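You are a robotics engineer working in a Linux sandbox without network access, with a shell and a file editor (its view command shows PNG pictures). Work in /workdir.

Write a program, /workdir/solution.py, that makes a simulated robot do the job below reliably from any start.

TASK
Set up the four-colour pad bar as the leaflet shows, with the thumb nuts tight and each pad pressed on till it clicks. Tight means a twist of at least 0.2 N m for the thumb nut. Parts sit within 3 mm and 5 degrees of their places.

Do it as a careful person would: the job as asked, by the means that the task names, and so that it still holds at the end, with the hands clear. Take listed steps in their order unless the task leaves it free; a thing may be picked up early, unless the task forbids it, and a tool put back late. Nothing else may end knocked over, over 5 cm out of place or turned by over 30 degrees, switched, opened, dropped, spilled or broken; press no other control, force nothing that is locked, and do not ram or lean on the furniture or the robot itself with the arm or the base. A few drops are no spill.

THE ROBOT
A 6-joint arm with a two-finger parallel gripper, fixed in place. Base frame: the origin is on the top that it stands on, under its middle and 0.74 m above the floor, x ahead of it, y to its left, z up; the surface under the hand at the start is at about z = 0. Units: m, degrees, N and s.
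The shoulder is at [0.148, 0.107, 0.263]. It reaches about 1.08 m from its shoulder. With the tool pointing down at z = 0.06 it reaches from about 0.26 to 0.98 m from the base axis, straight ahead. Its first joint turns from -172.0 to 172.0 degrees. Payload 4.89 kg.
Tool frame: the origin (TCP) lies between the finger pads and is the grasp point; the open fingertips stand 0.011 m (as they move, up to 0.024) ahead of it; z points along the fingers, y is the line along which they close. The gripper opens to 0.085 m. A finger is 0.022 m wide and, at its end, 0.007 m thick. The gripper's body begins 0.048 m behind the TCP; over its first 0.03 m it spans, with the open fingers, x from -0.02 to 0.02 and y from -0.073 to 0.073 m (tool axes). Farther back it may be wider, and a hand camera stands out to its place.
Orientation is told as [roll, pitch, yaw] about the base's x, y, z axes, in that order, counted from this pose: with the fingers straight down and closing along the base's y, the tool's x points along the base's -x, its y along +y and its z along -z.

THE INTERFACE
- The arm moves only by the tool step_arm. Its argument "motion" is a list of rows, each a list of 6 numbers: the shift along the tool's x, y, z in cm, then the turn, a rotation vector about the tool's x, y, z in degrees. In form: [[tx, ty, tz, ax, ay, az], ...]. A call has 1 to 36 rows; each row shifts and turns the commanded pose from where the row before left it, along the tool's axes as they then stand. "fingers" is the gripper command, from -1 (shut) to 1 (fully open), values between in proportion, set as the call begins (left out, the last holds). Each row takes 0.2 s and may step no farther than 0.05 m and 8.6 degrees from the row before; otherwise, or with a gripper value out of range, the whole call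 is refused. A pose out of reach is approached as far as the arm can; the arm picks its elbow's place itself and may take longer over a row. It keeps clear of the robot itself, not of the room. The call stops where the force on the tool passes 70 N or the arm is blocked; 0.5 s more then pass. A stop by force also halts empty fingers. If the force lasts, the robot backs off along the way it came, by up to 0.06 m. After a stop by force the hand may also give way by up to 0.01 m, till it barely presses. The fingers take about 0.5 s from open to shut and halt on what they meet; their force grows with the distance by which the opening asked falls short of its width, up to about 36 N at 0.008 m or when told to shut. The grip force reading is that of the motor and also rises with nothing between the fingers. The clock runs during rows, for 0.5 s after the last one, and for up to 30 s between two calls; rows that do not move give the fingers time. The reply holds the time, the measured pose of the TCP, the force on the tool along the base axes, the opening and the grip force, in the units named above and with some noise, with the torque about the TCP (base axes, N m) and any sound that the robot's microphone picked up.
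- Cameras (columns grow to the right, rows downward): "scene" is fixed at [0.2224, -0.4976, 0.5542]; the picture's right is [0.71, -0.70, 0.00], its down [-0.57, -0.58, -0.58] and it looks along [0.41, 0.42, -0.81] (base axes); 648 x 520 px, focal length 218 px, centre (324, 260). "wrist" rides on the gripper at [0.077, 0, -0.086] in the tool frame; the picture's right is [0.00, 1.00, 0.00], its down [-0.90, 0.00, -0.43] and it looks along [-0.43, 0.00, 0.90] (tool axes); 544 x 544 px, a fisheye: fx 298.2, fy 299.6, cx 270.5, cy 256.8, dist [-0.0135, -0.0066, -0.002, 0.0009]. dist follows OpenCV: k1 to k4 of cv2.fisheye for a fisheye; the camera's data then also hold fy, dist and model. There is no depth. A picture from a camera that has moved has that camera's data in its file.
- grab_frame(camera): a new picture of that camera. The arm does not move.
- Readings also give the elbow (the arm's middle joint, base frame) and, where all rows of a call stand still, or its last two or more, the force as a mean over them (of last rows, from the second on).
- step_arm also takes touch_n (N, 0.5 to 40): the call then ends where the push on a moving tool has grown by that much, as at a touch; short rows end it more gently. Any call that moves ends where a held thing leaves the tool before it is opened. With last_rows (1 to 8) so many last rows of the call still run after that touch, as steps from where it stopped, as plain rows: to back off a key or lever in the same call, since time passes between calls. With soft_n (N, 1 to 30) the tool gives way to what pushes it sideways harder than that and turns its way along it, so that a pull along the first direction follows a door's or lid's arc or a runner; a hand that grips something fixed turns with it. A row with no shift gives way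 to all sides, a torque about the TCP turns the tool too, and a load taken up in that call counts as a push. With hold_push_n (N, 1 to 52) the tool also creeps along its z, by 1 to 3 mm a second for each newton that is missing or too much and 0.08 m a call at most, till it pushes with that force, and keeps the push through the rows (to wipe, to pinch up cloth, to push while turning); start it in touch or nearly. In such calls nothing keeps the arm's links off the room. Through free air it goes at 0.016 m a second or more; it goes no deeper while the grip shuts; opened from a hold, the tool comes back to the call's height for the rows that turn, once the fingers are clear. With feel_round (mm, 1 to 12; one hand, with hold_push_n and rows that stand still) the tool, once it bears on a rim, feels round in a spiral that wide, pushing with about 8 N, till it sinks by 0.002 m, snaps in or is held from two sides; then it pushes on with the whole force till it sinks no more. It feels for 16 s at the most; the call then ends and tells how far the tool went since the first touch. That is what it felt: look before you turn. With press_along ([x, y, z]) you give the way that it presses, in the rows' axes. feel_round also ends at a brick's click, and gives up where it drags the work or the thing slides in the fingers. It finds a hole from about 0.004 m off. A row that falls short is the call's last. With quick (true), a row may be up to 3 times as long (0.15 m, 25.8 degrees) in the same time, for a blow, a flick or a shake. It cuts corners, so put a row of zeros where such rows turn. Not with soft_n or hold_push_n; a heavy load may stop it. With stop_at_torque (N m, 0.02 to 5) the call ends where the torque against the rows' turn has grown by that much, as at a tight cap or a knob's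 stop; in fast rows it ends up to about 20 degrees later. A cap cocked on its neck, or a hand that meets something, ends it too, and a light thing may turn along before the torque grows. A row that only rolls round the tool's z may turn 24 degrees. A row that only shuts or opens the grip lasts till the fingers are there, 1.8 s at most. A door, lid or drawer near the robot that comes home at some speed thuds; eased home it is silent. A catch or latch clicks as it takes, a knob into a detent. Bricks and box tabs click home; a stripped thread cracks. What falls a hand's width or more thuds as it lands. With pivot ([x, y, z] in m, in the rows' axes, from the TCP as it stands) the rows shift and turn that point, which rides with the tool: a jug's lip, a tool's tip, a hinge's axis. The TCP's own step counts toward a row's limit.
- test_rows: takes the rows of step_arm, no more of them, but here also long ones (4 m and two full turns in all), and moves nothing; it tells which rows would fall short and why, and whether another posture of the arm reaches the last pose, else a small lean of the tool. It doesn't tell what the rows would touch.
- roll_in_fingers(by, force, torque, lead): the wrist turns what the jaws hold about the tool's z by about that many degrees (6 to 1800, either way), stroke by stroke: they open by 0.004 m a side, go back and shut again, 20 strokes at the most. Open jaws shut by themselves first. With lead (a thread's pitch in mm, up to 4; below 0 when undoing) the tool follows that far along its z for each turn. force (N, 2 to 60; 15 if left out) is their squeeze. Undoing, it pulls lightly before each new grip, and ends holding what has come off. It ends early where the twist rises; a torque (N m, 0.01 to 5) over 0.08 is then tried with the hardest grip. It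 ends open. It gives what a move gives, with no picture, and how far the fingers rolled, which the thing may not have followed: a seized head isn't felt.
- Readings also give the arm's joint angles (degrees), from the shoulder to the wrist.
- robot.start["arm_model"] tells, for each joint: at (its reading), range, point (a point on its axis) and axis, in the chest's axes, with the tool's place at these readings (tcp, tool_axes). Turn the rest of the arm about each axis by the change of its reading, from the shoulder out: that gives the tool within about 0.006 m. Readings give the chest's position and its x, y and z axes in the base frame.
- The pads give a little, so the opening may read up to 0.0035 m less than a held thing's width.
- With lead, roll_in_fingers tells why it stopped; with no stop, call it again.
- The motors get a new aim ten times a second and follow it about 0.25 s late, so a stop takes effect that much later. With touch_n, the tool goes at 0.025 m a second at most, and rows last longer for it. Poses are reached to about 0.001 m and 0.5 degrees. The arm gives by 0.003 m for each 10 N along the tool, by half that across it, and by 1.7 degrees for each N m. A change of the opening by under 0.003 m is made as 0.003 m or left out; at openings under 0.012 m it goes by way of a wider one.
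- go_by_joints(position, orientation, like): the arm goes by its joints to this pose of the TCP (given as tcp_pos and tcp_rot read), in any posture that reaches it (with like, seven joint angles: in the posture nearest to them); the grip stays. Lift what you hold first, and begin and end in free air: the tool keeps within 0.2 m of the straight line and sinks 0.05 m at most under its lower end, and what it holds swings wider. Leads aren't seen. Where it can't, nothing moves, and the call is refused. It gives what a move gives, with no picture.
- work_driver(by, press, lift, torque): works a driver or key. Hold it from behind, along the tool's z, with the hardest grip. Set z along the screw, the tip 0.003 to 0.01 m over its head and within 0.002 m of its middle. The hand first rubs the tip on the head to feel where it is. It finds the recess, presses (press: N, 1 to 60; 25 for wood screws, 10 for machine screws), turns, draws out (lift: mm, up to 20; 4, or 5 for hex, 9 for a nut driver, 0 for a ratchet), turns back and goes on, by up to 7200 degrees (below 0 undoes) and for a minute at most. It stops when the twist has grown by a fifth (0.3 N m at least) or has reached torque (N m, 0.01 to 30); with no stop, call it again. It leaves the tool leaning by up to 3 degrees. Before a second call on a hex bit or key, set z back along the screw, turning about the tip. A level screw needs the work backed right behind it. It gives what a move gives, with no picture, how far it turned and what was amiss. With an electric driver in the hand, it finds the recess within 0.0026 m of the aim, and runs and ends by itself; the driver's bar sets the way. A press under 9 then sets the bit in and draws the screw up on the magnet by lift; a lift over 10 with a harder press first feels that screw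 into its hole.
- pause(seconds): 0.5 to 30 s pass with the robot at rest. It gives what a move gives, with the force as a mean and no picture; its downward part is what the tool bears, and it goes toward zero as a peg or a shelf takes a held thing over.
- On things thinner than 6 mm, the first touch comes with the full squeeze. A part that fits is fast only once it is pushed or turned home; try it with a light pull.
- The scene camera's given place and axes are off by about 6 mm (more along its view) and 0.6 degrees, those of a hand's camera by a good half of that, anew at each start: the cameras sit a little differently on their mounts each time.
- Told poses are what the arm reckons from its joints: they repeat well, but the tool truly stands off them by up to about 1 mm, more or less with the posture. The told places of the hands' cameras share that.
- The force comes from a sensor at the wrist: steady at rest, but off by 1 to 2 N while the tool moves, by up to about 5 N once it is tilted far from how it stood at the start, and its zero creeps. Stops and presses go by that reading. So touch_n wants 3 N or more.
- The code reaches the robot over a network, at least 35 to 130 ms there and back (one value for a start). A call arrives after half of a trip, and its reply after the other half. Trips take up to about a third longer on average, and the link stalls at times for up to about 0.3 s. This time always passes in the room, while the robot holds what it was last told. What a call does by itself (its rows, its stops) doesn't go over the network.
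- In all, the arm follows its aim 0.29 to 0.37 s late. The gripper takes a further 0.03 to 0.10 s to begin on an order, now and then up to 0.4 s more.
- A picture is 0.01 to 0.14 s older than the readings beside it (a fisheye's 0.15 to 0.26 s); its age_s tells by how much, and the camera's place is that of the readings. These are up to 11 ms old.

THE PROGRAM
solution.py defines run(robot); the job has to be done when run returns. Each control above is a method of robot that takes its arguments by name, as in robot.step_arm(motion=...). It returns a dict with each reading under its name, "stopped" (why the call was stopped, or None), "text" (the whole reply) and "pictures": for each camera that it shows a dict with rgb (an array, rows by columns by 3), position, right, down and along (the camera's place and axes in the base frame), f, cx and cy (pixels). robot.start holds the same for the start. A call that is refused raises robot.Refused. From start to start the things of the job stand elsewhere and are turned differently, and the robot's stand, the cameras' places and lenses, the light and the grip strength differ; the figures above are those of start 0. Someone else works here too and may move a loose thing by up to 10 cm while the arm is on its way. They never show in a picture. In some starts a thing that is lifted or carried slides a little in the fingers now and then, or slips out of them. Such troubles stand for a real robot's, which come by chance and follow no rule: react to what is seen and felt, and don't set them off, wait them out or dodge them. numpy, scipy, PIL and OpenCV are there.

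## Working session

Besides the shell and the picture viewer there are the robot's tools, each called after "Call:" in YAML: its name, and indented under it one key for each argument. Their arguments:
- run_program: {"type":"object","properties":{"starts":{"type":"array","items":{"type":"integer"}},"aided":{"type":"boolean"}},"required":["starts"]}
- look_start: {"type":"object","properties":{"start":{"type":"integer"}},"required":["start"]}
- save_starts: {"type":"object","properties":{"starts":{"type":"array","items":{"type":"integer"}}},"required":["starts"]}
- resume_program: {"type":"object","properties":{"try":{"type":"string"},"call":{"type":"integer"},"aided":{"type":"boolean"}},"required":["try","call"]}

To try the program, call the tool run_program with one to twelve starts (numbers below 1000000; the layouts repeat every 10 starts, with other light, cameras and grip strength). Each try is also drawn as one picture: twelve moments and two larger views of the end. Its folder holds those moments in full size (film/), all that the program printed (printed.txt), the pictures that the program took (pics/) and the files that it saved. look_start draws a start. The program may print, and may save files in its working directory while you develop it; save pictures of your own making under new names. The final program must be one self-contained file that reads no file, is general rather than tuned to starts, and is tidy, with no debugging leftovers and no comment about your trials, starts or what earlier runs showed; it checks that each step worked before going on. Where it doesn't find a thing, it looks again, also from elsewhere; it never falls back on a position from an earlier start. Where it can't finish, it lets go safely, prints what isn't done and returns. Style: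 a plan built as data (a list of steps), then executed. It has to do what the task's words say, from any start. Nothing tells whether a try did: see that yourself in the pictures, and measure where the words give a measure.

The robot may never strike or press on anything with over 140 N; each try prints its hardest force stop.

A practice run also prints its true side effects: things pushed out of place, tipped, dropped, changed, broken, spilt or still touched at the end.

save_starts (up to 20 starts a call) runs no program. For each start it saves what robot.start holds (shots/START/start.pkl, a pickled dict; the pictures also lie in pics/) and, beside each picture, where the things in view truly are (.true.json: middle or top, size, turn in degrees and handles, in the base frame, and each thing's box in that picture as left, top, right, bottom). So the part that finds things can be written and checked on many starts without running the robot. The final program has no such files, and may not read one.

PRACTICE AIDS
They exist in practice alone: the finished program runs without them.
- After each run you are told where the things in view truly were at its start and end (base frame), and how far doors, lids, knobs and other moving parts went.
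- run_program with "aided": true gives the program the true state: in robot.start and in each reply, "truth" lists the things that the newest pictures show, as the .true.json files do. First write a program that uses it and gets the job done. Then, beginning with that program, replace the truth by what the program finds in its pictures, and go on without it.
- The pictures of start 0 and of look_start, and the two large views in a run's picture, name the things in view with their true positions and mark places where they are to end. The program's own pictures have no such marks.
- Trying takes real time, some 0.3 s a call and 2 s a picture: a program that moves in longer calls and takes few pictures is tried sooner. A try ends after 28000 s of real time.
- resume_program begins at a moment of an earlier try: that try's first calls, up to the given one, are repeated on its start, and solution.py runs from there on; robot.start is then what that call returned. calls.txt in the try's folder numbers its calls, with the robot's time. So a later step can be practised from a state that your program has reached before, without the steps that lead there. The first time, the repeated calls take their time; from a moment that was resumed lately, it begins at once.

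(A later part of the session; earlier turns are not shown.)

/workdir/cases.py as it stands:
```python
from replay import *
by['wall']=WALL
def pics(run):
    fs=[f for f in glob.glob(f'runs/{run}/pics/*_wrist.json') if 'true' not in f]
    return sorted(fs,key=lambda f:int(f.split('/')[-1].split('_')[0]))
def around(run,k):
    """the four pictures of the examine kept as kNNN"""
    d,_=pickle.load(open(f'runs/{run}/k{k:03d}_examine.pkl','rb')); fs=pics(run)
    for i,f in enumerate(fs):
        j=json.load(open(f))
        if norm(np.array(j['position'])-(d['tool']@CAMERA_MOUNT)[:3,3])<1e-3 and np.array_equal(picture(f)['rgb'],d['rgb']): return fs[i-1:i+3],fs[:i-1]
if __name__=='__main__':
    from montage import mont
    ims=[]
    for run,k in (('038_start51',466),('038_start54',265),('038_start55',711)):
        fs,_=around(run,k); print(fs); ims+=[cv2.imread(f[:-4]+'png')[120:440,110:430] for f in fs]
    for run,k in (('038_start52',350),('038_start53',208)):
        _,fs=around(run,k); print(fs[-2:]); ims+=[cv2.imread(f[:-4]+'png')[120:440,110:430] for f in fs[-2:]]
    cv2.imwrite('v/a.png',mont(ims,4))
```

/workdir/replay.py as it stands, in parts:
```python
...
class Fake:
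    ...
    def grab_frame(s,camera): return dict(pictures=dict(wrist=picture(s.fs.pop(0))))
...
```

```bash
cd /workdir && sed -n 1,420p solution.py
```

```text
"""Sets up the four-colour pad bar: spacers, holders, thumb nuts and pads, in the leaflet's order.

Units are metres, degrees and newtons. Poses are 4 x 4 matrices in the base frame.
"""
import re
from collections import namedtuple
from functools import cached_property, lru_cache
from itertools import chain, cycle, islice, product

import cv2
import numpy as np
from scipy.ndimage import map_coordinates, uniform_filter
from scipy.spatial import ConvexHull
from scipy.spatial.transform import Rotation

# ---------------------------------------------------------------- poses

UP = np.array([0.0, 0.0, 1.0])
inv = np.linalg.inv
norm = np.linalg.norm


def shift(x=0.0, y=0.0, z=0.0):
    pose = np.eye(4)
    pose[:3, 3] = x, y, z
    return pose


def turn(x=0.0, y=0.0, z=0.0):
    """The turn by a rotation vector."""
    pose = np.eye(4)
    pose[:3, :3] = Rotation.from_rotvec([x, y, z], degrees=True).as_matrix()
    return pose


def apply(pose, points):
    return np.asarray(points, float) @ pose[:3, :3].T + pose[:3, 3]


def apply_each(poses, points):
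    return points @ poses[:, :3, :3].transpose(0, 2, 1) + poses[:, None, :3, 3]


def lowest(pose, points):
    return apply(pose, points)[:, 2].min()


def placed(pose, position):
    """The same orientation at another position."""
    pose = pose.copy()
    pose[:3, 3] = position
    return pose


def frame_at(position, y, z):
    """A frame with its y along one direction and its z as nearly as may be along another."""
    x = np.cross(y, z)
    pose = shift(*position)
    pose[:3, :3] = np.array([axis / norm(axis) for axis in (x, y, np.cross(x, y))]).T
    return pose


def turn_between(a, b):
    """The rotation vector from a to b, in a's axes."""
    return Rotation.from_matrix(a[:3, :3].T @ b[:3, :3]).as_rotvec(degrees=True)


def differ(a, b, distance=0.003, angle=1.0):
    return norm((a - b)[:3, 3]) > distance or norm(turn_between(a, b)) > angle


def heading(vector):
    return np.degrees(np.arctan2(vector[1], vector[0]))


def toward(angle):
    return np.array([np.cos(np.radians(angle)), np.sin(np.radians(angle)), 0.0])


def wrap(angle):
    return (angle + 180) % 360 - 180


def apart(a, b):
    """The level distance between two points."""
    return norm(np.asarray(a)[:2] - np.asarray(b)[:2])


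def lean(pose):
    """The angle between a part's own z and the vertical."""
    return np.degrees(np.arccos(np.clip(pose[2, 2], -1, 1)))


# ---------------------------------------------------------------- the things of the job

COLOURS = ("green", "red", "blue", "yellow")  # the leaflet's order, from the left with the studs in front
SPACER_HEIGHT = {"green": 0.008, "red": 0.020, "blue": 0.012, "yellow": 0.016}
PLATE_LENGTH, PLATE_WIDTH, HOLDER_HEIGHT = 0.093, 0.042, 0.010
STUD_X, PIN_X, PEG_X = 0.0325, 0.0085, -0.0235  # along a plate, from its middle
PEG_HEIGHT, NUT_HEIGHT, NUT_COLLAR = 0.008, 0.013, 0.003
NUT_WIDTH, PAD_RADIUS, PAD_FOOT = 0.026, 0.022, 0.012
BAR_TOP, BAR_FLANGE, STATION_PITCH = 0.024, 0.006, 0.082
STUD_OVER_HOLDER, PIN_OVER_SPACER = 0.015, 0.007
THREAD_MM = 1.25
PAD_PROFILE = {  # (radius, height) of the silicone
    "green": ((0.0216, 0.012), (0.0203, 0.0312), (0.0099, 0.0502), (0.002, 0.056)),
    "red": ((0.0215, 0.012), (0.0202, 0.026), (0.0181, 0.0365), (0.003, 0.044)),
    "blue": ((0.0215, 0.012), (0.0205, 0.028), (0.0132, 0.045), (0.003, 0.052)),
    "yellow": ((0.0215, 0.012), (0.0205, 0.0262), (0.0157, 0.0406), (0.002, 0.048)),
}


def box(length, width, low, high, x=0.0, y=0.0):
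    return np.array([[x + i * length / 2, y + j * width / 2, z]
                     for z in (low, high) for i, j in ((1, 1), (-1, 1), (-1, -1), (1, -1))])


def ring(radius, z, x=0.0, y=0.0, n=32):
    angles = np.arange(n) * 2 * np.pi / n
    return np.stack([x + radius * np.cos(angles), y + radius * np.sin(angles), np.full(n, z)], 1)


def lathe(profile, x=0.0, y=0.0, n=32):
    return np.vstack([ring(radius, z, x, y, n) for radius, z in profile])


def rod(radius, low, high, x=0.0, y=0.0, n=32):
    return lathe(((radius, low), (radius, high)), x, y, n)


def surface(solid, spacing):
    """Points along the edges and across the faces of a convex solid."""
    pairs = {tuple(sorted(pair)) for a, b, c in ConvexHull(solid).simplices for pair in ((a, b), (b, c), (a, c))}
    return np.vstack([np.linspace(solid[a], solid[b], int(norm(solid[a] - solid[b]) / spacing) + 2) for a, b in pairs])


class Shape:
    """A thing in its own frame, whose origin lies under its middle.

    solids are convex, and the first has the thing's colour. outlines pairs the solids whose outline a picture
    shows with their colours. rims are the edges of upward faces and holes the rims of holes, both anticlockwise.
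    """

    def __init__(self, kind, solids, colour="steel", outlines=None, rims=(), holes=()):
        self.kind, self.solids, self.colour, self.rims, self.holes = kind, solids, colour, rims, holes
        self.body, self.corners = solids[0], np.vstack(solids)
        self.outlines = [(self.body, colour)] if outlines is None else outlines
        self.planes = [np.unique(ConvexHull(solid).equations.round(9), axis=0) for solid in solids]
        self.height = self.body[:, 2].max()
        self.width = NUT_WIDTH if kind == "nut" else np.ptp(self.corners[:, 1])
        self.middle = np.array([0, 0, self.height / 2])
        self.radius = norm(self.corners - self.middle, axis=1).max()
        self.is_plate = kind in ("spacer", "holder")
        self.name = f"{colour} {kind}" if kind in ("spacer", "pad") else kind

    @cached_property
    def skin(self):
        return np.vstack([surface(solid, 0.008) for solid in self.solids]) if self.is_plate else self.corners


def plate(kind, colour, height, *extras):
    body = box(PLATE_LENGTH, PLATE_WIDTH, 0, height)
    holes = [ring(0.0043, height, STUD_X), ring(0.0033, height, PIN_X)]
    return Shape(kind, [body, *extras], colour, rims=[body[4:]], holes=holes)


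def pad(colour):
    silicone, foot = lathe(PAD_PROFILE[colour], n=24), rod(PAD_RADIUS, 0, PAD_FOOT)
    return Shape("pad", [silicone, foot], colour, [(silicone, colour), (foot, "metal")])


def station_frame(colour):
    """Where a station's spacer lies, in the bar's frame (x to the right, y to the back)."""
    return shift((COLOURS.index(colour) - 1.5) * STATION_PITCH, 0, BAR_TOP) @ turn(z=-90)


def uprights(colour):
    """A station's stud and pin, in the station's frame."""
    height = SPACER_HEIGHT[colour]
    return [rod(0.004, 0, height + HOLDER_HEIGHT + STUD_OVER_HOLDER, STUD_X, n=24),
            rod(0.003, 0, height + PIN_OVER_SPACER, PIN_X, n=24)]


BAR_BLOCKS = [box(0.370, 0.109, 0, BAR_FLANGE), box(0.322, 0.093, BAR_FLANGE, BAR_TOP)]
BAR_UPRIGHTS = [apply(station_frame(colour), solid) for colour in COLOURS for solid in uprights(colour)]
BAR = Shape("bar", BAR_BLOCKS + BAR_UPRIGHTS, outlines=[], rims=[block[4:] for block in BAR_BLOCKS])
BAR_TIPS = np.array([solid[solid[:, 2] == solid[:, 2].max()].mean(0) for solid in BAR_UPRIGHTS])
STUDS = Shape("studs", BAR_BLOCKS, outlines=[(solid, "upright") for solid in BAR_UPRIGHTS])
SPACERS = {colour: plate("spacer", colour, height) for colour, height in SPACER_HEIGHT.items()}
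HOLDER = plate("holder", "steel", HOLDER_HEIGHT, rod(0.006, HOLDER_HEIGHT, HOLDER_HEIGHT + PEG_HEIGHT, PEG_X, n=12))
NUT = Shape("nut", [rod(0.0124, NUT_COLLAR, NUT_HEIGHT), rod(0.008, 0, NUT_COLLAR, n=12)], "brass",
            rims=[ring(0.0122, NUT_HEIGHT)], holes=[ring(0.0042, NUT_HEIGHT)])
PADS = {colour: pad(colour) for colour in COLOURS}
KIT = {**dict.fromkeys([*SPACERS.values(), *PADS.values()], 1), NUT: 4, HOLDER: 4}
LEAFLET_FACE = apply(turn(x=-28), box(0.42, 0.002, 0, 0.32))
LEAFLET = Shape("leaflet", [np.vstack([LEAFLET_FACE, LEAFLET_FACE[4:] * [1, 1, 0]])])
WALL = Shape("wall", [box(2.4, 0.4, 0, 1.2, y=0.58)])  # in the bar's frame; nothing of the job lies that far back
PEDESTAL = Shape("pedestal", [box(0.42, 0.34, 0, 0.07, -0.1, -0.04), rod(0.085, 0, 0.35, 0.06, n=12)])


class Thing:
    """A shape at a pose."""

    def __init__(self, shape, pose):
        self.shape, self.pose = shape, pose

    @property
    def middle(self):
        return apply(self.pose, self.shape.middle)

    @property
    def corners(self):
        return apply(self.pose, self.shape.corners)

    @property
    def stands(self):
        """Whether it rests on the table the right way up."""
        return lean(self.pose) < 4 and abs(self.pose[2, 3]) < 0.002

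    def upright(self):
        """The thing as it would stand on the table here."""
        return Thing(self.shape, shift(*self.pose[:2, 3]) @ turn(z=heading(self.pose[:, 0])))

    def turned_over(self):
        """A plate in the same room with its faces swapped."""
        return Thing(self.shape, self.pose @ shift(z=self.shape.height) @ turn(x=180))

    def shows_underside(self, eye):
        """Whether this is a plate seen from below; but for a holder's peg, that looks the same as from above."""
        return self.shape.is_plate and apply(inv(self.pose), eye)[2] < 0

    def distance(self, points, far=0.05):
        """A lower bound of the distance of the nearest point from the thing, below zero inside it."""
        local = apply(inv(self.pose), points)
        local = local[norm(local - self.shape.middle, axis=1) < self.shape.radius + far]
        return min((local @ p[:, :3].T + p[:, 3]).max(1).min(initial=far) for p in self.shape.planes)


def stacked(things):
    """The solids of some things with their colours, the lowest first."""
    solids = [(apply(thing.pose, solid), thing.shape.colour if solid is thing.shape.body else "steel")
              for thing in things for solid in thing.shape.solids]
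    return sorted(solids, key=lambda pair: pair[0][:, 2].max())


def room_around(part, things):
    """How near a part comes to other things."""
    skin = apply(part.pose, part.shape.skin)
    return min([0.05] + [thing.distance(skin) for thing in things
                         if apart(thing.middle, part.middle) < thing.shape.radius + part.shape.radius + 0.05])


# ---------------------------------------------------------------- pictures

CAMERA_MOUNT = shift(0.077, 0, -0.086) @ turn(y=-25.52) @ turn(z=90)  # as told, in the tool frame
LENS_RADIUS = 315  # pixels; the fisheye is dark farther out


def tip_reach(gap):
    """How far the fingertips stand ahead of the TCP."""
    return np.interp(gap, (0, 0.026, 0.042, 0.05, 0.06, 0.085), (0.0242, 0.024, 0.0225, 0.0213, 0.019, 0.0112))


def hand_solids(gap):
    """The fingers, their links and the palm as convex solids in the tool frame."""
    tip, inner = tip_reach(gap), gap / 2

    def section(half, near, far, z):
        return [[x, y, z] for x in (-half, half) for y in (near, far)]

    finger = (section(0.011, inner, inner + 0.007, tip) + section(0.011, inner, inner + 0.012, tip - 0.006)
              + section(0.011, inner, inner + 0.014, tip - 0.02))
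    root = finger[8:] + section(0.014, inner, inner + 0.017, tip - 0.038)
    link = root[4:] + section(0.014, inner, inner + 0.032, tip - 0.048) + section(0.02, 0.01, 0.069, -0.075)
    solids = [np.array(solid) * [1, side, 1] for solid in (finger, root, link) for side in (-1, 1)]
    return solids + [box(0.075, 0.085, -0.085, -0.064)]


def tint(rgb):
    """Red against green and green against blue, which shade leaves alone, and the brightness."""
    logs = np.log(rgb + 6.0) + 0.08 * np.clip((rgb - 250) / 5, 0, 1)  # what reads as the limit is brighter still
    return np.stack([logs[..., 0] - logs[..., 1], logs[..., 1] - logs[..., 2], logs[..., 1]], -1)


def sample(image, pixels):
    pixels = pixels.astype(np.float32)
    flat = pixels.reshape(len(pixels), -1, 2)
    values = cv2.remap(np.asarray(image, np.float32), flat[..., 0], flat[..., 1], cv2.INTER_LINEAR)
    return values.reshape(pixels.shape[:-1] + image.shape[2:])


class View:
    """A picture, sorted into colours, with the camera that took it."""

    def __init__(self, picture, mount=None, gap=0.085):
        self.rgb = picture["rgb"]
        self.focal = np.array([picture["f"], picture.get("fy", picture["f"])])
        self.centre = np.array([picture["cx"], picture["cy"]])
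        self.dist = picture.get("dist")
        axes = np.array([picture["right"], picture["down"], picture["along"]]).T
        self.pose = shift(*picture["position"])
        self.pose[:3, :3] = Rotation.from_matrix(axes).as_matrix()
        self.open = np.full(self.rgb.shape[:2], mount is None, np.uint8)
        if mount is not None:
            self.tool = self.pose @ inv(CAMERA_MOUNT)
            self.pose = self.tool @ mount
            cv2.circle(self.open, tuple(int(c) for c in self.centre), LENS_RADIUS, 1, -1)
            for solid in hand_solids(gap):
                self.open &= 1 - self.mask(apply(self.tool, solid), 3)
        self.sort_colours()

    def sort_colours(self):
        """For each colour, the pixels that may have it."""
        tints = tint(cv2.GaussianBlur(self.rgb.astype(np.float32), (0, 0), 0.9))
        some = tints[::3, ::3][self.open[::3, ::3] > 0]
        beige = some[((some > (-0.08, 0.1, 4.2)) & (some < (0.22, 0.35, np.inf))).all(1)]
        beige = beige if len(beige) > 100 else np.array([[0.07, 0.2, 5.0]])
        red, warm, light = np.moveaxis(tints - np.median(beige, 0), -1, 0)
        self.light = light.astype(np.float32)
        table_glares = np.percentile(beige[:, 0] + beige[:, 2], 95) > np.log(250)
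        washed_out = table_glares & (tints[..., 0] + tints[..., 2] > np.log(255)) & (red < 0.1)
        yellow = (red > -0.16) & (red < 0.3) & (warm > 0.14)
        self.colours = {name: mask.astype(np.int8) for name, mask in {
            "table": ((abs(red) < 0.06) | washed_out) & (warm > -0.09) & (warm < 0.12) & (light > -1.3),
            "steel": (red > -0.2) & (red < 0.03) & (warm > -0.38) & (warm < -0.09) & (light > -1.2),
            "green": (red < -0.16) & (warm > 0.08),
            "red": (red > 0.17) & (warm < 0.15),
            "blue": (red < -0.14) & (warm < -0.34),
            "yellow": yellow,
            "brass": yellow | (tints[..., 2] > np.log(250)) & (red < 0.09) & (light > 0.05),  # it glares white
        }.items()}

    def sure(self, colour):
        """The pixels that surely have a colour, not being table in a glare."""
        return self.colours[colour] * (1 - self.colours["table"])

    @property
    def eye(self):
        return self.pose[:3, 3]

    def project(self, points, pose=None):
        pose = self.pose if pose is None else pose
        local = (np.asarray(points) - pose[:3, 3]) @ pose[:3, :3]
        if self.dist is None:
            return self.centre + self.focal * local[..., :2] / np.maximum(local[..., 2:], 1e-3)
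        off_axis = norm(local[..., :2], axis=-1, keepdims=True) + 1e-12
        angle = np.minimum(np.arctan2(off_axis, local[..., 2:]), 1.5)
        bent = angle * np.polyval([*self.dist[::-1], 1], angle ** 2)
        return self.centre + self.focal * local[..., :2] * bent / off_axis

    def silhouette(self, solid):
        """The corners of a convex solid's outline, anticlockwise as seen."""
        rays = solid - self.eye
        along = rays.mean(0)
        across = np.cross(along, [0.31, 0.95, 0.02])
        axes = np.array([across, np.cross(across, along) / norm(along)])
        flat = rays @ axes.T / np.maximum(rays @ along, 1e-6)[:, None]
        return solid[cv2.convexHull((1000 * flat).astype(np.float32), returnPoints=False)[:, 0]]

    def mask(self, solid, grow=0):
        """The pixels that a convex solid covers."""
        outline = np.round(8 * self.project(along_loop(self.silhouette(solid), 0.008)[0])).astype(np.int32)
        mask = cv2.fillPoly(np.zeros(self.rgb.shape[:2], np.uint8), [outline], 1, shift=3)
        if grow:
            cv2.polylines(mask, [outline], True, int(grow > 0), 2 * abs(grow), shift=3)
        return mask

    def without(self, things):
        """The pixels that neither the hand nor these things cover."""
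        free = self.open.copy()
        for thing in things:
            for solid in thing.shape.solids:
                free &= 1 - self.mask(apply(thing.pose, solid), 1)
        return free

    def scenery(self, things, colour):
        """For each pixel, how high the thing that it shows reaches, and whether that can't pass for a colour."""
        tops, unlike = np.zeros(self.open.shape, np.float32), self.open.copy()
        for solid, own in stacked(things):
            alike = own == colour or {own, colour} == {"yellow", "brass"}
            tops[self.mask(solid, 1) > 0] = solid[:, 2].max()
            unlike[self.mask(solid, 2 if alike else -1) > 0] = not alike
        return tops, unlike & self.open


def along_loop(corners, spacing):
    """Points along a closed polygon and its direction at each."""
    sides = np.roll(corners, -1, 0) - corners
    lengths = norm(sides, axis=1) + 1e-12
    ends = np.cumsum(lengths)
    count = int(np.clip(ends[-1] / spacing, 16, 240))
    at = (np.arange(count) + 0.5) * ends[-1] / count
    side = np.searchsorted(ends, at)
    ways = sides[side] / lengths[side, None]
    return corners[side] + ways * (at - ends[side] + lengths[side])[:, None], ways


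# ---------------------------------------------------------------- fitting a shape to pictures

ON_TABLE = (0.01, 0.01, 0, 0, 0, 10)  # how free a pose is along and about x, y and z
Edges = namedtuple("Edges", "points normals pixels weights")
FAR_REACH = 8  # pixels; beyond it only an edge between two colours can be told from others


def model_edges(view, thing):
    """Points on the edges that a camera sees of a thing, in its frame: (points, directions, inner colour, weight)."""
    shape, to_own = thing.shape, inv(thing.pose)
    if thing.shows_underside(view.eye):
        other = thing.turned_over()
        return [(apply(to_own @ other.pose, points), ways * [1, -1, -1], *rest)
                for points, ways, *rest in model_edges(view, other)]
    eye = apply(to_own, view.eye)
    spacing = max(3 * norm(eye) / view.focal[0], 0.0008)
    groups = []
    for solid, colour in shape.outlines:
        corners = apply(to_own, view.silhouette(apply(thing.pose, solid)))
        points, ways = along_loop(corners, spacing / 2 if colour == "upright" else spacing)
        keep = np.ones(len(points), bool)
        if colour == "upright":
            keep = points[:, 2] < solid[:, 2].max() - 0.004
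```

```bash
cd /workdir && sed -n 300,345p runs/041_start112/calls.txt | cut -c1-220; ls runs/041_start112; grep -n "^class \|^def \|^    def " solution.py | sed -n 95,260p
```

```text
300 619.6 s test_rows
301 621.3 s step_arm
302 621.4 s grab_frame
303 622.0 s test_rows
304 622.2 s test_rows
305 626.9 s step_arm
306 627.0 s grab_frame
307 628.7 s step_arm
308 631.2 s step_arm
309 633.0 s step_arm
310 633.0 s grab_frame
311 634.6 s step_arm
312 634.7 s test_rows
313 639.7 s step_arm
314 639.7 s grab_frame
315 641.1 s step_arm
316 643.5 s step_arm
317 643.5 s grab_frame
318 644.9 s step_arm
319 646.7 s step_arm
320 646.8 s grab_frame
321 648.4 s step_arm
322 648.4 s test_rows
323 650.2 s step_arm
324 650.2 s grab_frame
325 652.4 s step_arm
326 715.7 s roll_in_fingers
327 717.0 s step_arm
328 779.8 s roll_in_fingers
329 781.1 s step_arm
330 818.6 s roll_in_fingers
331 818.7 s test_rows
332 820.4 s step_arm
333 820.4 s grab_frame
334 821.1 s test_rows
335 821.2 s test_rows
336 825.5 s step_arm
337 825.6 s grab_frame
338 827.2 s step_arm
339 829.8 s step_arm
340 831.3 s step_arm
341 831.3 s grab_frame
342 832.9 s step_arm
343 833.2 s test_rows
344 833.4 s test_rows
345 839.1 s step_arm
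calls.txt
film
film.png
pics
printed.txt
solution.py
860:def within_reach(tool):
871:def way(start, goal, step=FREE_STEP, swing=7.0):
878:    def pose_at(share):
895:def way_through(start, goals, step=FREE_STEP):
899:def rows_along(start, poses):
903:class Arm:
906:    def __init__(self, robot):
911:    def take(self, reply):
921:    def follow(self, poses, **options):
939:    def go(self, *goals, step=FREE_STEP, **options):
948:    def feel_down(self, height, force, step=0.004):
954:    def press(self, force, poses, **options):
958:    def fingers(self, opening):
961:    def roll(self, **options):
966:    def can_go(self, *goals):
972:    def view(self, mount):
976:def finger_command(opening):
981:def hand_model(millimetres):
988:def clearance(tool, opening, things, load=None):
1013:class Bench:
1016:    def __init__(self, arm):
1023:    def things(self, but=None):
1026:    def known(self, but=None):
1030:    def view(self):
1033:    def route(self, goal, load=None, opening=0.0, beyond=()):
1054:    def travel(self, goal, load=None, opening=0.0):
1060:    def look_down(self, position, facing):
1071:    def look_along_bar(self, places, height):
1077:    def overview(self):
1080:    def find_bar(self):
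1098:    def calibrate(self, views, things, reaches):
1106:    def survey(self):
1120:    def measure_stations(self, views):
1137:    def map_table(self, views):
1148:    def cells(self, points):
1151:    def inside_table(self, points):
1154:    def over_bar(self, place):
1157:    def missing(self):
1162:    def refit(self, view, part):
1168:    def confirm(self, view, part):
1178:    def beside(self, part):
1181:    def lose(self, shape, place):
1185:    def doubt(self, part):
1189:    def update(self, view, but=None):
1200:    def searches(self, near):
1207:    def examine(self, shape, place):
1216:    def search(self, shape):
1231:    def add(self, part):
1238:    def parts(self, shape):
1258:def finger_pose(frame, width, spot, floor, tilt):
1271:def strain(tool):
1277:def wide_and_narrow(tool, width, frame, cost):
1281:def grips(part, tilts=(0,), slides=(0, 0.012, -0.012)):
1296:def hinge(part):
1301:def pinches(part):
1315:def tipping_grips(part, leans):
1336:def righting_grips(part):
1343:def presses(plate_part):
1357:def sweeps(bar, part):
1366:def clear_grips(part, candidates, things):
1380:def hover(tool, part):
1384:def withdrawn(tool):
1389:def at_rest(part):
1397:def is_handy(part, things):
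1403:def awkwardness(part):
1409:class Handler:
1412:    def __init__(self, arm, bench):
1420:    def feasible(self, part, candidates):
1430:    def choose(self, part, candidates):
1433:    def approach(self, part, grip):
1456:    def pick(self, part, grip):
1479:    def holds(self, shape):
1482:    def sight(self, view, guess, sideways=0.0):
1492:    def check_load(self):
1509:    def release(self):
1516:    def free_spots(self, shun):
1532:    def restings(self, shun):
1545:    def set_down(self, shun=()):
1557:    def relocate(self, part, shun=()):
1569:    def drag_ways(self, part):
1589:    def plan_drag(self, part):
1600:    def drag(self, part):
1618:    def sweep(self, part):
1635:    def bring_in(self, part):
1640:    def make_room(self, part):
1647:    def obtain(self, shape, suits):
1677:class Fitter:
1680:    def __init__(self, arm, bench):
1683:    def carry_out(self, step):
1697:    def seat(self, step):
1702:    def over(self, step, height):
1708:    def set_on(self, step):
1724:    def lower(self, step, seat):
1747:    def inspect(self, step):
1768:    def tighten(self, step):
1783:    def press_home(self, step):
1796:    def back_off(self):
1807:    def free_hand(self):
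1815:    def let_go(self):
1826:def holder_top(colour):
1841:def persist(action, recover):
1854:def execute(plan, fitter):
1863:def run(robot):
```

```bash
cd /workdir && cat build.sh final.sh; ls src; cat w40.py
```

```text
#!/bin/sh
cd /workdir; cat src/[a-y]_*.py > core.py; cat core.py ${1:-src/z_run.py} > solution.py
#!/bin/sh
cd /workdir
cat src/[a-i]_*.py src/z_run.py | grep -v -E '^\s*(note|log|trace|keep_picture|dump_state)\(' | python -c "
import sys,re
print(re.sub(r'\n{4,}','\n\n\n',sys.stdin.read()).replace('\n\n# -----','\n\n\n# -----').replace('\n\n\n\n# ---','\n\n\n# ---').replace('Rotation\n\n\n# ---','Rotation\n\n# ---').rstrip())" > solution.py
python -c "import solution"
a_geometry.py
b_shapes.py
c_view.py
d_fit.py
e_find.py
f_arm.py
g_bench.py
h_handle.py
i_mount.py
x_debug.py
z_run.py
from cases import *
import sys
run=sys.argv[1]; out=[]
for f in pics(run):
    j=json.load(open(f)); P=np.eye(4); P[:3,:3]=np.array([j['right'],j['down'],j['along']]).T; P[:3,3]=j['position']; T=P@inv(CAMERA_MOUNT)
    n=int(f.split('/')[-1].split('_')[0])
    if int(sys.argv[2])<=n<=int(sys.argv[3]): out.append(f"{n}:{(T[:3,3]*1000).round().astype(int).tolist()}")
print(' '.join(out))
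```

```bash
cd /workdir && sed -n 855,1012p solution.py; sed -n 1675,1875p solution.py
```

```text
def in_reach(tool):
    stand = posture(tool)
    return abs(stand.spin) < MOST_SPIN and stand.stretch < MOST_STRETCH and stand.radius > LEAST_RADIUS


def within_reach(tool):
    """The nearest pose that the arm reaches, along the line from its base and about the tool's axis."""
    outward = toward(heading(tool[:3, 3] - SHOULDER))
    for _ in range(100):
        stand = posture(tool)
        if stand.radius > LEAST_RADIUS + 0.04 and stand.stretch < MOST_STRETCH - 0.005:
            break
        tool = shift(*outward * (0.01 if stand.radius < 0.5 else -0.01)) @ tool
    return tool @ turn(z=np.clip(stand.spin, 2 - MOST_SPIN, MOST_SPIN - 2) - stand.spin)


def way(start, goal, step=FREE_STEP, swing=7.0):
    """Poses from start to goal, evenly and gently, round the arm's base and without winding up its last joint."""
    spins = posture(start).spin, posture(goal).spin
    rotation = turn_between(start, goal)
    direct = abs(spins[1] - spins[0]) < 45 and norm(rotation) < 45
    keep_off = min(apart(start[:3, 3], SHOULDER), apart(goal[:3, 3], SHOULDER), 0.4)

    def pose_at(share):
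        position = (1 - share) * start[:3, 3] + share * goal[:3, 3]
        position += toward(heading(position - SHOULDER)) * max(keep_off - apart(position, SHOULDER), 0)
        if direct:
            return placed(start @ turn(*rotation * share), position)
        along = (1 - share) * start[:3, 2] + share * goal[:3, 2]
        return unspun(position, along / norm(along))[0] @ turn(z=(1 - share) * spins[0] + share * spins[1])

    shares = np.linspace(0, 1, 2 if apart(start[:3, 3], goal[:3, 3]) < 0.03 and direct else 25)
    poses = [pose_at(share) for share in shares]
    efforts = [max(norm(a[:3, 3] - b[:3, 3]) / step, norm(turn_between(a, b)) / swing) + 1e-9
               for a, b in zip(poses, poses[1:])]
    count = int(np.ceil(sum(efforts)))
    paces = np.cumsum([0.5] + [1.0] * (count - 1) + [0.5] if count > 1 else [1.0])
    return [pose_at(share) for share in np.interp(paces * sum(efforts) / paces[-1], np.cumsum([0] + efforts), shares)]


def way_through(start, goals, step=FREE_STEP):
    return [pose for a, b in zip([start, *goals], goals) for pose in way(a, b, step)]


def rows_along(start, poses):
    return [np.r_[100 * (inv(a) @ b)[:3, 3], turn_between(a, b)].tolist() for a, b in zip([start] + poses, poses)]


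class Arm:
    """The robot's controls in terms of poses."""

    def __init__(self, robot):
        self.robot, self.heard = robot, ""
        self.take(robot.start)
        self.pose, self.landings = self.reading, 0

    def take(self, reply):
        """Notes a reply's readings and gives the reason for which the call stopped, if it did."""
        self.reply, self.gap = reply, reply["finger_gap"]
        self.reading = shift(*reply["tcp_pos"])
        self.reading[:3, :3] = Rotation.from_euler("xyz", reply["tcp_rot"], degrees=True).as_matrix()
        self.reading = self.reading @ turn(y=180)
        self.force = np.array(reply.get("mean force", reply["wrist_force"]))
        self.heard += " ".join(line for line in reply["text"].splitlines() if line.startswith("heard"))
        return reply.get("stopped")

    def follow(self, poses, **options):
        """Runs through poses, in as many calls as it takes, and tells why it stopped, if it did.

        The arm lands a little beside its aim each time, so the aim is reckoned from the readings of several moves.
        """
        rows, stop = rows_along(self.pose, poses) + [STILL] * 2, None
        for first in range(0, len(rows), 36):
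            stop = self.take(self.robot.step_arm(motion=rows[first:first + 36], **options))
            if stop:
                break
        aim = poses[-1]
        if stop or "hold_push_n" in options:
            aim, self.landings = raised(aim, self.reading[2, 3] - aim[2, 3]), 0
        off, swing = (inv(aim) @ self.reading)[:3, 3], turn_between(aim, self.reading)
        self.landings = 0 if norm(off) > 0.0015 or norm(swing) > 0.8 else min(self.landings + 1, 4)
        self.pose = aim @ shift(*off / (self.landings + 1)) @ turn(*swing / (self.landings + 1))
        return stop

    def go(self, *goals, step=FREE_STEP, **options):
        """Moves freely through some poses."""
        stop = self.follow(way_through(self.pose, goals, step), **options)
        miss = norm((self.pose - goals[-1])[:3, 3])
        if stop or miss > 0.01:
            raise Setback(stop or f"a move fell short by {miss:.3f} m")
        if miss > 0.001:
            self.follow(way(self.pose, goals[-1]))

    def feel_down(self, height, force, step=0.004):
        """Lowers the tool by a height unless it meets something first; tells how much of the height is left."""
        goal = raised(self.pose, -height)
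        self.follow(way(self.pose, goal, step), touch_n=force)
        return self.pose[2, 3] - goal[2, 3]

    def press(self, force, poses, **options):
        """Runs through poses while the tool pushes downward."""
        return self.follow(poses, hold_push_n=force, press_along=(-self.pose[2, :3]).tolist(), **options)

    def fingers(self, opening):
        self.follow([self.pose], fingers=finger_command(opening))

    def roll(self, **options):
        stop = self.take(self.robot.roll_in_fingers(**options))
        self.pose, self.landings = self.reading, 0
        return stop

    def can_go(self, *goals):
        """Whether the arm gets through some poses without meeting the robot or the end of a joint."""
        poses = way_through(self.pose, goals)
        some = poses[::-(len(poses) // 36 + 1)][::-1]
        return "would fall short" not in self.robot.test_rows(motion=rows_along(self.pose, some))["text"]

    def view(self, mount):
        return View(self.robot.grab_frame(camera="wrist")["pictures"]["wrist"], mount, self.gap)


def finger_command(opening):
    return float(np.clip(2 * opening / FULL_OPENING - 1, -1, 1))


@lru_cache
def hand_model(millimetres):
    """For an opening: points on the fingers and on the rest of the hand, and the whole as a shape."""
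    solids = hand_solids(millimetres / 1000) + [box(0.075, 0.06, -0.13, -0.07, 0.0675), rod(0.046, -0.19, -0.08, n=8)]
    fingers = np.vstack([surface(solid, 0.004) for solid in solids[:2]])
    return fingers, np.vstack([surface(solid, 0.015) for solid in solids[2:]]), Shape("hand", solids)


def clearance(tool, opening, things, load=None):
    """How near the hand, the wrist and a load (a thing in the tool's frame) come to some things and the table."""
    fingers, rest, hand = hand_model(round(1000 * opening))
    stand = posture(tool)
    joints = np.array([stand.wrist, *(stand.knuckle + offset * stand.side for offset in (0, 0.03, -SIDE_OFFSET))])
    rest = apply(tool, rest)
    points = np.vstack([apply(tool, fingers), rest])
    if load:
        points = np.vstack([points, apply(tool @ load.pose, load.shape.skin)])
    gaps = [0.05, rest[:, 2].min() - 0.003, joints[:, 2].min() - 0.07]
    for thing in things:
        if apart(thing.middle, tool[:3, 3]) < thing.shape.radius + 0.15 + 0.3 * norm(tool[:2, 2]):
            gaps.append(thing.distance(points))
        gaps.append(thing.distance(joints, 0.12) - 0.07)
        if thing.shape is BAR:
            gaps.append(Thing(hand, tool).distance(apply(thing.pose, BAR_TIPS)) - 0.004)
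    return min(gaps)


# ---------------------------------------------------------------- what is known of the table

SURVEY_HEIGHT, TRAVEL_HEIGHT, TABLE_CELL = 0.33, 0.09, 0.005
MOUNT_FREEDOM = (0.004,) * 3 + (0.5,) * 3




class Fitter:
    """Carries out the steps of the plan."""

    def __init__(self, arm, bench):
        self.arm, self.bench, self.handler = arm, bench, Handler(arm, bench)

    def carry_out(self, step):
        """Does what is left to do of a step and checks the outcome."""
        bench, key = self.bench, (step.shape, step.colour)
        if key not in bench.fitted:
            self.set_on(step)
        if step.fasten:
            self.inspect(step)
            step.fasten(self, step)
        height = self.inspect(step)
        if height > 0.0025:
            if not step.fasten:
                bench.loose.append(Thing(step.shape, raised(bench.fitted.pop(key).pose, height)))
            raise Setback(f"the {step.shape.name} is not down on its seat")

    def seat(self, step):
        if step.carrier:
            return self.bench.fitted[step.carrier, step.colour].pose @ step.seat
        return self.bench.stations[step.colour] @ step.seat

    def over(self, step, height):
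        """The tool with its open fingertips at a height over a seat, closing across the holder, the wrist at ease."""
        seat = self.seat(step)
        position = apply(seat, [0, 0, height + tip_reach(step.shape.width)])
        return min((pointing_down(position, heading(seat[:, 0]) + angle) for angle in (0, 180)), key=strain)

    def set_on(self, step):
        """Takes a step's part, carries it over its place and lets it down on its stud or peg."""
        bench, handler, seat = self.bench, self.handler, self.seat(step)
        is_round = not step.shape.is_plate
        handler.obtain(step.shape, lambda part, grip: is_round or in_reach(seat @ inv(part.pose) @ grip.tool))
        if is_round:
            seat = seat @ turn(z=heading(self.over(step, 0)[:, 0]) - heading((seat @ inv(handler.load.pose))[:, 0]))
        bench.travel(raised(seat @ inv(handler.load.pose), step.entry + 0.025), handler.load)
        self.arm.heard = ""
        try:
            self.lower(step, seat)
        except Setback:
            if handler.holds(step.shape):  # otherwise it may have dropped into place, which a look will tell
                raise
        bench.fitted[step.shape, step.colour] = handler.release()

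    def lower(self, step, seat):
        """Lowers the load till it rests, feeling for the stud or peg and then, by turning a plate, for the pin."""
        arm, handler = self.arm, self.handler
        offsets, swings = cycle(OFFSETS), cycle(SWINGS)
        offset, swing, left = next(offsets), 0, step.entry + 0.021
        handler.check_load()
        for _ in range(len(OFFSETS) + 4):
            aim = shift(*offset) @ seat @ shift(STUD_X) @ turn(z=swing) @ shift(-STUD_X)
            arm.go(raised(aim @ inv(handler.load.pose), left + 0.004))
            entered = left < step.entry - 0.004
            left = arm.feel_down((arm.pose @ handler.load.pose - aim)[2, 3] + 0.003, 8 if entered else 4) - 0.003
            if handler.check_load():
                left = (arm.pose @ handler.load.pose - aim)[2, 3]
            if left < step.rest + 0.0015:
                return
            if left > step.entry + 0.007:
                break
            if step.shape.is_plate and left < step.entry - 0.008:
                swing = next(swings)
            else:
                offset = next(offsets)
        raise Setback(f"the {step.shape.name} does not go on")

    def inspect(self, step):
        """Looks at a part on the bar and tells how far it stands above its seat. Notes how the holder under it lies."""
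        arm, bench, shape, seat = self.arm, self.bench, step.shape, self.seat(step)
        part, above = bench.fitted[shape, step.colour], self.over(step, shape.height + 0.035)
        if apart(arm.pose[:3, 3], above[:3, 3]) < 0.03:
            above = placed(arm.pose, [*arm.pose[:2, 3], above[2, 3]])
        bench.travel(above, opening=shape.width + 0.016)
        view, others = bench.view(), bench.known(part)
        guesses = (Thing(shape, raised(seat, height)) for height in (0, 0.004, 0.008))
        seen, support = best_fit(fit([view], guess, (4, 3, 2, 2), others=others, freedom=ON_STUD) for guess in guesses)
        if support < 0.45 or filled(view, seen) < 0.7:
            del bench.fitted[shape, step.colour]
            bench.lose(shape, seat[:3, 3])
            raise Setback(f"the {shape.name} is not in its place")
        part.pose = seat
        if shape is NUT:
            holder = bench.fitted[HOLDER, step.colour]
            holder.pose = best_fit(fit([view], holder, (reach, 2, 2), others=bench.known(holder))
                                   for reach in (2, 4, 6))[0].pose
        return seen.pose[2, 3] - seat[2, 3]

    def tighten(self, step):
        """Runs a nut down its thread till the twist is reached. The fingertips are kept clear of the holder."""
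        arm, opening = self.arm, NUT_WIDTH + 0.012
        start = placed(self.over(step, 0), self.bench.fitted[NUT, step.colour].pose[:3, 3])
        start[2, 3] = self.over(step, 0.0065)[2, 3]
        for _ in range(5):
            arm.go(start, fingers=finger_command(opening))
            stop = arm.roll(by=900, lead=THREAD_MM, torque=NUT_TORQUE)
            if stop:
                twist = re.search(r"about ([\d.]+) N m", stop)
                if "torque asked for" in stop or twist and float(twist[1]) >= LEAST_TORQUE:
                    return
                break
        raise Setback("the nut does not get tight")

    def press_home(self, step):
        """Presses on a pad's crown with the shut fingers until it clicks."""
        arm, pad_on = self.arm, self.bench.fitted[step.shape, step.colour]
        crown = placed(self.over(step, 0), apply(pad_on.pose, [0, 0, step.shape.height + tip_reach(0)]))
        arm.go(raised(arm.pose, crown[2, 3] + 0.012 - arm.pose[2, 3]))
        arm.go(raised(crown, 0.006), fingers=finger_command(0))
        for force in (28, 38):
            if "snap" not in arm.heard:
                arm.feel_down(0.03, force, 0.0012)
        arm.go(raised(crown, 0.02))
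        if "snap" not in arm.heard:
            raise Setback(f"the {step.shape.name} has not clicked")

    def back_off(self):
        """Opens fingers that hold no known part and rises clear of the table."""
        arm, handler = self.arm, self.handler
        if handler.load and not handler.holds(handler.load.shape):
            self.bench.lose(handler.load.shape, arm.pose[:3, 3])
            handler.load = None
        if not handler.load and arm.reply["grasp_force"] > 3 and arm.gap > 0.004:
            arm.fingers(arm.gap + 0.012)
        if arm.pose[2, 3] < 0.12:
            arm.follow(way(arm.pose, raised(arm.pose, min(0.12 - arm.pose[2, 3], 0.06))))

    def free_hand(self):
        """Leaves the hand empty and high above the bar, whatever it was last doing."""
        self.back_off()
        if self.handler.load:
            self.handler.set_down()
        if self.bench.bar:
            self.bench.look_down(self.bench.bar.middle + 0.2 * UP, heading(self.arm.pose[:, 0]))

    def let_go(self):
        """As a last resort, lowers the load on to whatever is under it and leaves it there."""
        arm = self.arm
        if self.handler.load:
            arm.feel_down(arm.pose[2, 3], 4)
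            self.handler.release()
        arm.follow(way(arm.pose, raised(arm.pose, 0.08)))


# ---------------------------------------------------------------- the plan

def holder_top(colour):
    return SPACER_HEIGHT[colour] + HOLDER_HEIGHT


PLAN = [
    *(Step(SPACERS[c], c, None, shift(), holder_top(c) + STUD_OVER_HOLDER, 0, None) for c in COLOURS),
    *(Step(HOLDER, c, None, shift(z=SPACER_HEIGHT[c]), HOLDER_HEIGHT + STUD_OVER_HOLDER, 0, None) for c in COLOURS),
    *(Step(NUT, c, None, shift(STUD_X, 0, holder_top(c)), STUD_OVER_HOLDER, THREAD_START, Fitter.tighten)
      for c in COLOURS),
    *(Step(PADS[c], c, HOLDER, shift(PEG_X, 0, HOLDER_HEIGHT), PEG_HEIGHT, PAD_CATCH, Fitter.press_home)
      for c in COLOURS),
]
ATTEMPTS = 8


def persist(action, recover):
    """Tries an action, recovering after each setback; gives the last setback if it never works."""
    for number in range(ATTEMPTS):
        try:
            if number:
                recover()
            action()
            return None
        except Exception as setback:  # a refused call or an unreadable picture counts as one, too
            last = setback
    return last


def execute(plan, fitter):
    """Carries out the steps in their order; gives those that are not done and the reason."""
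    for number, step in enumerate(plan):
        setback = persist(lambda: fitter.carry_out(step), fitter.free_hand)
        if setback:
            return plan[number:], setback
    return [], None


def run(robot):
    arm = Arm(robot)
    bench = Bench(arm)
    fitter = Fitter(arm, bench)
    setback = persist(bench.survey, fitter.back_off)
    undone, setback = (PLAN, setback) if setback else execute(PLAN, fitter)
    if persist(fitter.free_hand, fitter.back_off):
        fitter.let_go()
    if undone:
        names = ", ".join(f"the {step.shape.kind} of the {step.colour} station" for step in undone)
        print(f"Stopped, because {setback}. Not done: {names}.")
    else:
        print("The pad bar is set up: every nut is tight and every pad has clicked.")
```

```bash
cd /workdir && cat src/x_debug.py; grep -n "note(\|log(\|trace(" src/f_arm.py src/i_mount.py; ls runs/041_start112/pics | sed -n 1,400p | awk -F_ '$1>=305 && $1<=345'; python w40.py 041_start112 300 400
```

```text
import pickle, traceback
np.set_printoptions(precision=2, suppress=True, linewidth=200)
COUNTER = [0]
def log(*a):
    with open("log.txt", "a") as f: print(*a, file=f)
def note(*a):
    log("  .", *[round(float(x), 3) if isinstance(x, (float, np.floating)) else x for x in a])
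def trace(arm, options):
    r = arm.reply; COUNTER[0] += 1
    known = ('t','tcp_pos','tcp_rot','wrist_force','torque','finger_gap','grasp_force','joint angles','elbow','chest position','chest axes',"joints allow a turn about the tool's z of",'mean force','force stops so far','stops so far')
    extra = [('TOUCH' if 'changed by as much' in x else x[:300]) for x in r['text'].split('\n') if x.split(':')[0] not in known and x.strip()]
    if extra or set(options) - {'fingers', 'touch_n'}:
        log(f"    t{r['t']:.0f}", r['tcp_pos'], 'F', arm.force, 'T', r['torque'], 'gap', r['finger_gap'], r['grasp_force'], {k: v for k, v in options.items() if k != 'press_along'}, *extra)
def keep_picture(view, things, name):
    im = cv2.resize(view.rgb.astype(np.uint8)[:, :, ::-1], None, fx=2, fy=2, interpolation=cv2.INTER_CUBIC)
    for t in things:
        for pts, ways, o, w in model_edges(view, t):
            for u in view.project(apply(t.pose, pts)): cv2.circle(im, tuple(np.round(((u + .5) * 2 - .5) * 8).astype(int).tolist()), 6, (0, 0, 255) if o else (255, 0, 255), -1, shift=3)
    cv2.imwrite(f"k{COUNTER[0]:03d}_{name}.jpg", im)
    pickle.dump((dict(rgb=view.rgb.astype(np.uint8), pose=view.pose, tool=view.tool, open=view.open), [(t.shape.name, t.pose) for t in things]), open(f"k{COUNTER[0]:03d}_{name}.pkl", "wb"))

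def dump_state(bench, name):
    pack = lambda t: (t.shape.name, t.pose)
    pickle.dump(dict(mount=bench.mount, places=bench.places[0, 0], table=bench.table.astype(np.float16), stations=bench.stations, fixtures=[pack(t) for t in bench.fixtures],
                     loose=[pack(t) for t in bench.loose], fitted={(k[0].name, k[1]): pack(t) for k, t in bench.fitted.items()}, t=bench.arm.reply["t"]), open(f"state_{name}.pkl", "wb"))

BUDGET = [0]
_can_go = Arm.can_go
def can_go(self, *goals):
    BUDGET[0] += 1
    if BUDGET[0] > 1500: raise SystemExit("too many tests")
    return _can_go(self, *goals)
Arm.can_go = can_go
src/f_arm.py:115:            trace(self, options)
src/f_arm.py:122:        note("agree", off * 1000, swing) if norm(off) > 0.0015 or norm(swing) > 0.8 else None
src/f_arm.py:151:        trace(self, {})
src/i_mount.py:72:            note("left", left * 1000, "of", step.entry * 1000, "off", (arm.reading @ handler.load.pose - seat)[:2, 3] * 1000, swing, arm.force)
src/i_mount.py:96:        note("inspect", (inv(seat) @ seen.pose)[:3, 3] * 1000, support, filled(view, seen))
src/i_mount.py:106:            note("holder", (inv(bench.stations[step.colour]) @ holder.pose)[:2, 3] * 1000, turn_between(bench.stations[step.colour], holder.pose))
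src/i_mount.py:117:            note("sank", (start - arm.pose)[2, 3] * 1000, arm.reply.get("fingers rolled"), stop)
src/i_mount.py:134:                note("pushed", force, (arm.pose - crown)[2, 3] * 1000, arm.heard)
308_wrist.json
308_wrist.png
312_wrist.json
312_wrist.png
315_wrist.json
315_wrist.png
320_wrist.json
320_wrist.png
334_wrist.json
334_wrist.png
337_wrist.json
337_wrist.png
342_wrist.json
342_wrist.png
304:[392, 30, 75] 308:[392, 30, 27] 312:[476, -78, 109] 315:[477, -78, 77] 320:[476, -78, 114] 334:[599, -46, 203] 337:[476, -79, 114] 342:[477, -78, 114] 346:[397, 111, 75] 351:[397, 111, 27] 355:[558, -78, 121] 358:[559, -78, 96] 361:[559, -77, 89] 365:[558, -77, 126] 376:[559, -78, 126] 381:[320, 68, 76] 385:[320, 68, 29] 396:[380, -245, 76] 400:[380, -246, 27]
```

```bash
cd /workdir && python - <<'E'
import glob
L=[l.split() for l in open('runs/041_start112/calls.txt') if l.strip()]
print(L[:3])
g=[l for l in L if l[-1]=='grab_frame']
p=sorted(int(f.split('/')[-1].split('_')[0]) for f in glob.glob('runs/041_start112/pics/*_wrist.png'))
print(len(g),len(p))
p=[x for x in p if x>0]
print(' '.join(f"{a[0]}@{a[1]}={b}" for a,b in zip(g,p)))
print([ (l[0],l[1]) for l in L if l[-1]=='roll_in_fingers'])
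E
sed -n 225,300p runs/041_start112/calls.txt | awk '{printf "%s:%s:%s ", $1,$2,substr($4,1,4)}'
```

```text
[['1', '1.0', 's', 'test_rows'], ['2', '5.0', 's', 'step_arm'], ['3', '5.0', 's', 'grab_frame']]
160 161
3@5.0=3 6@9.9=7 9@12.9=11 12@16.1=14 15@22.9=18 18@26.0=21 21@29.0=25 24@53.5=30 27@55.7=33 30@57.9=36 33@60.0=40 36@67.0=44 39@69.2=47 42@71.3=50 45@73.5=54 50@84.8=60 53@89.6=64 56@94.5=67 59@99.4=71 63@116.5=76 67@122.2=81 78@138.7=94 82@144.4=99 86@152.3=104 89@158.0=107 93@161.5=112 97@165.5=116 101@171.6=121 105@177.8=125 108@182.5=129 111@187.0=132 115@190.5=137 119@198.8=142 123@204.8=146 134@221.5=158 138@227.6=163 142@235.2=168 145@241.1=171 149@244.5=175 153@249.9=180 157@255.7=184 161@263.7=189 164@269.9=192 168@273.4=196 174@277.6=203 178@284.0=207 183@294.9=213 186@300.1=216 190@303.6=220 195@312.0=226 199@317.9=230 203@327.4=234 206@332.7=238 210@336.1=242 214@339.6=246 218@345.7=250 222@350.8=255 225@356.1=258 229@359.5=262 233@364.9=266 237@370.7=271 248@385.7=282 252@391.6=287 256@398.7=291 259@404.0=294 263@407.4=298 268@413.1=304 272@419.1=308 276@425.0=312 279@429.2=315 283@432.7=320 294@602.5=334 297@605.6=337 302@621.4=342 306@627.0=346 310@633.0=351 314@639.7=355 317@643.5=358 320@646.8=361 324@650.2=365 333@820.4=376 337@825.6=381 341@831.3=385 352@849.0=396 356@854.7=400 360@861.2=404 363@865.5=408 367@869.0=412 376@1036.2=423 380@1041.3=427 384@1046.9=431 395@1062.4=443 399@1068.1=447 403@1073.7=451 406@1078.0=454 410@1081.4=458 419@1249.1=469 423@1253.0=473 427@1260.8=477 438@1280.2=489 442@1288.1=493 446@1296.0=497 449@1300.1=500 452@1303.0=503 455@1305.9=506 459@1310.2=510 462@1313.0=513 465@1315.8=516 468@1318.6=519 471@1321.4=522 474@1324.3=525 477@1327.1=528 480@1329.8=531 483@1332.7=534 487@1336.7=538 490@1339.4=542 493@1342.2=545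 496@1345.0=548 499@1347.8=551 502@1350.6=554 505@1353.4=557 508@1356.3=560 511@1359.0=563 514@1361.8=566 517@1364.8=569 520@1367.6=572 523@1370.5=575 527@1374.6=579 537@1391.7=589 541@1395.5=593 545@1403.4=597 549@1409.7=601 552@1413.7=605 555@1416.5=608 558@1419.4=611 561@1422.1=614 564@1425.3=617 568@1428.9=621 575@1438.4=628 579@1442.2=632 583@1449.5=636 587@1454.9=640 590@1459.1=643 594@1462.7=647 601@1472.2=654 605@1476.3=658 609@1483.9=662 613@1490.9=667 616@1495.2=670 620@1498.9=674 627@1508.6=681 631@1512.7=685 635@1520.2=689 639@1526.5=693 642@1530.4=696 645@1533.3=699 648@1536.5=702 652@1540.2=706 659@1550.0=713 662@1553.2=716
[('285', '497.6'), ('287', '561.6'), ('289', '596.2'), ('299', '619.5'), ('326', '715.7'), ('328', '779.8'), ('330', '818.6'), ('369', '933.1'), ('371', '996.0'), ('373', '1034.4'), ('412', '1145.3'), ('414', '1208.3'), ('416', '1247.3')]
225:356.1:grab 226:357.7:step 227:357.8:test 228:359.5:step 229:359.5:grab 230:360.1:test 231:360.3:test 232:364.8:step 233:364.9:grab 234:366.4:step 235:369.1:step 236:370.7:step 237:370.7:grab 238:372.4:step 239:372.5:test 240:372.6:test 241:375.9:step 242:380.3:step 243:381.8:step 244:383.7:step 245:383.8:test 246:383.9:test 247:385.6:step 248:385.7:grab 249:387.3:step 250:390.0:step 251:391.5:step 252:391.6:grab 253:393.1:step 254:393.3:test 255:398.6:step 256:398.7:grab 257:400.1:step 258:403.9:step 259:404.0:grab 260:405.6:step 261:405.7:test 262:407.4:step 263:407.4:grab 264:407.9:test 265:408.1:test 266:408.3:test 267:413.0:step 268:413.1:grab 269:415.0:step 270:417.6:step 271:419.1:step 272:419.1:grab 273:420.6:step 274:420.8:test 275:424.9:step 276:425.0:grab 277:426.4:step 278:429.2:step 279:429.2:grab 280:430.9:step 281:430.9:test 282:432.6:step 283:432.7:grab 284:434.9:step 285:497.6:roll 286:498.9:step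 287:561.6:roll 288:563.0:step 289:596.2:roll 290:597.7:step 291:599.4:step 292:599.5:test 293:602.4:step 294:602.5:grab 295:602.6:test 296:605.5:step 297:605.6:grab 298:607.8:step 299:619.5:roll 300:619.6:test 
```

```bash
cd /workdir && cat > solution.py <<'E'
def run(robot):
    print(robot.start["text"])
    r = robot.grab_frame(camera="wrist")
    r = robot.grab_frame(camera="scene")
    r = robot.pause(seconds=1)
    print(r["text"])
E
```

```text
(no output)
```

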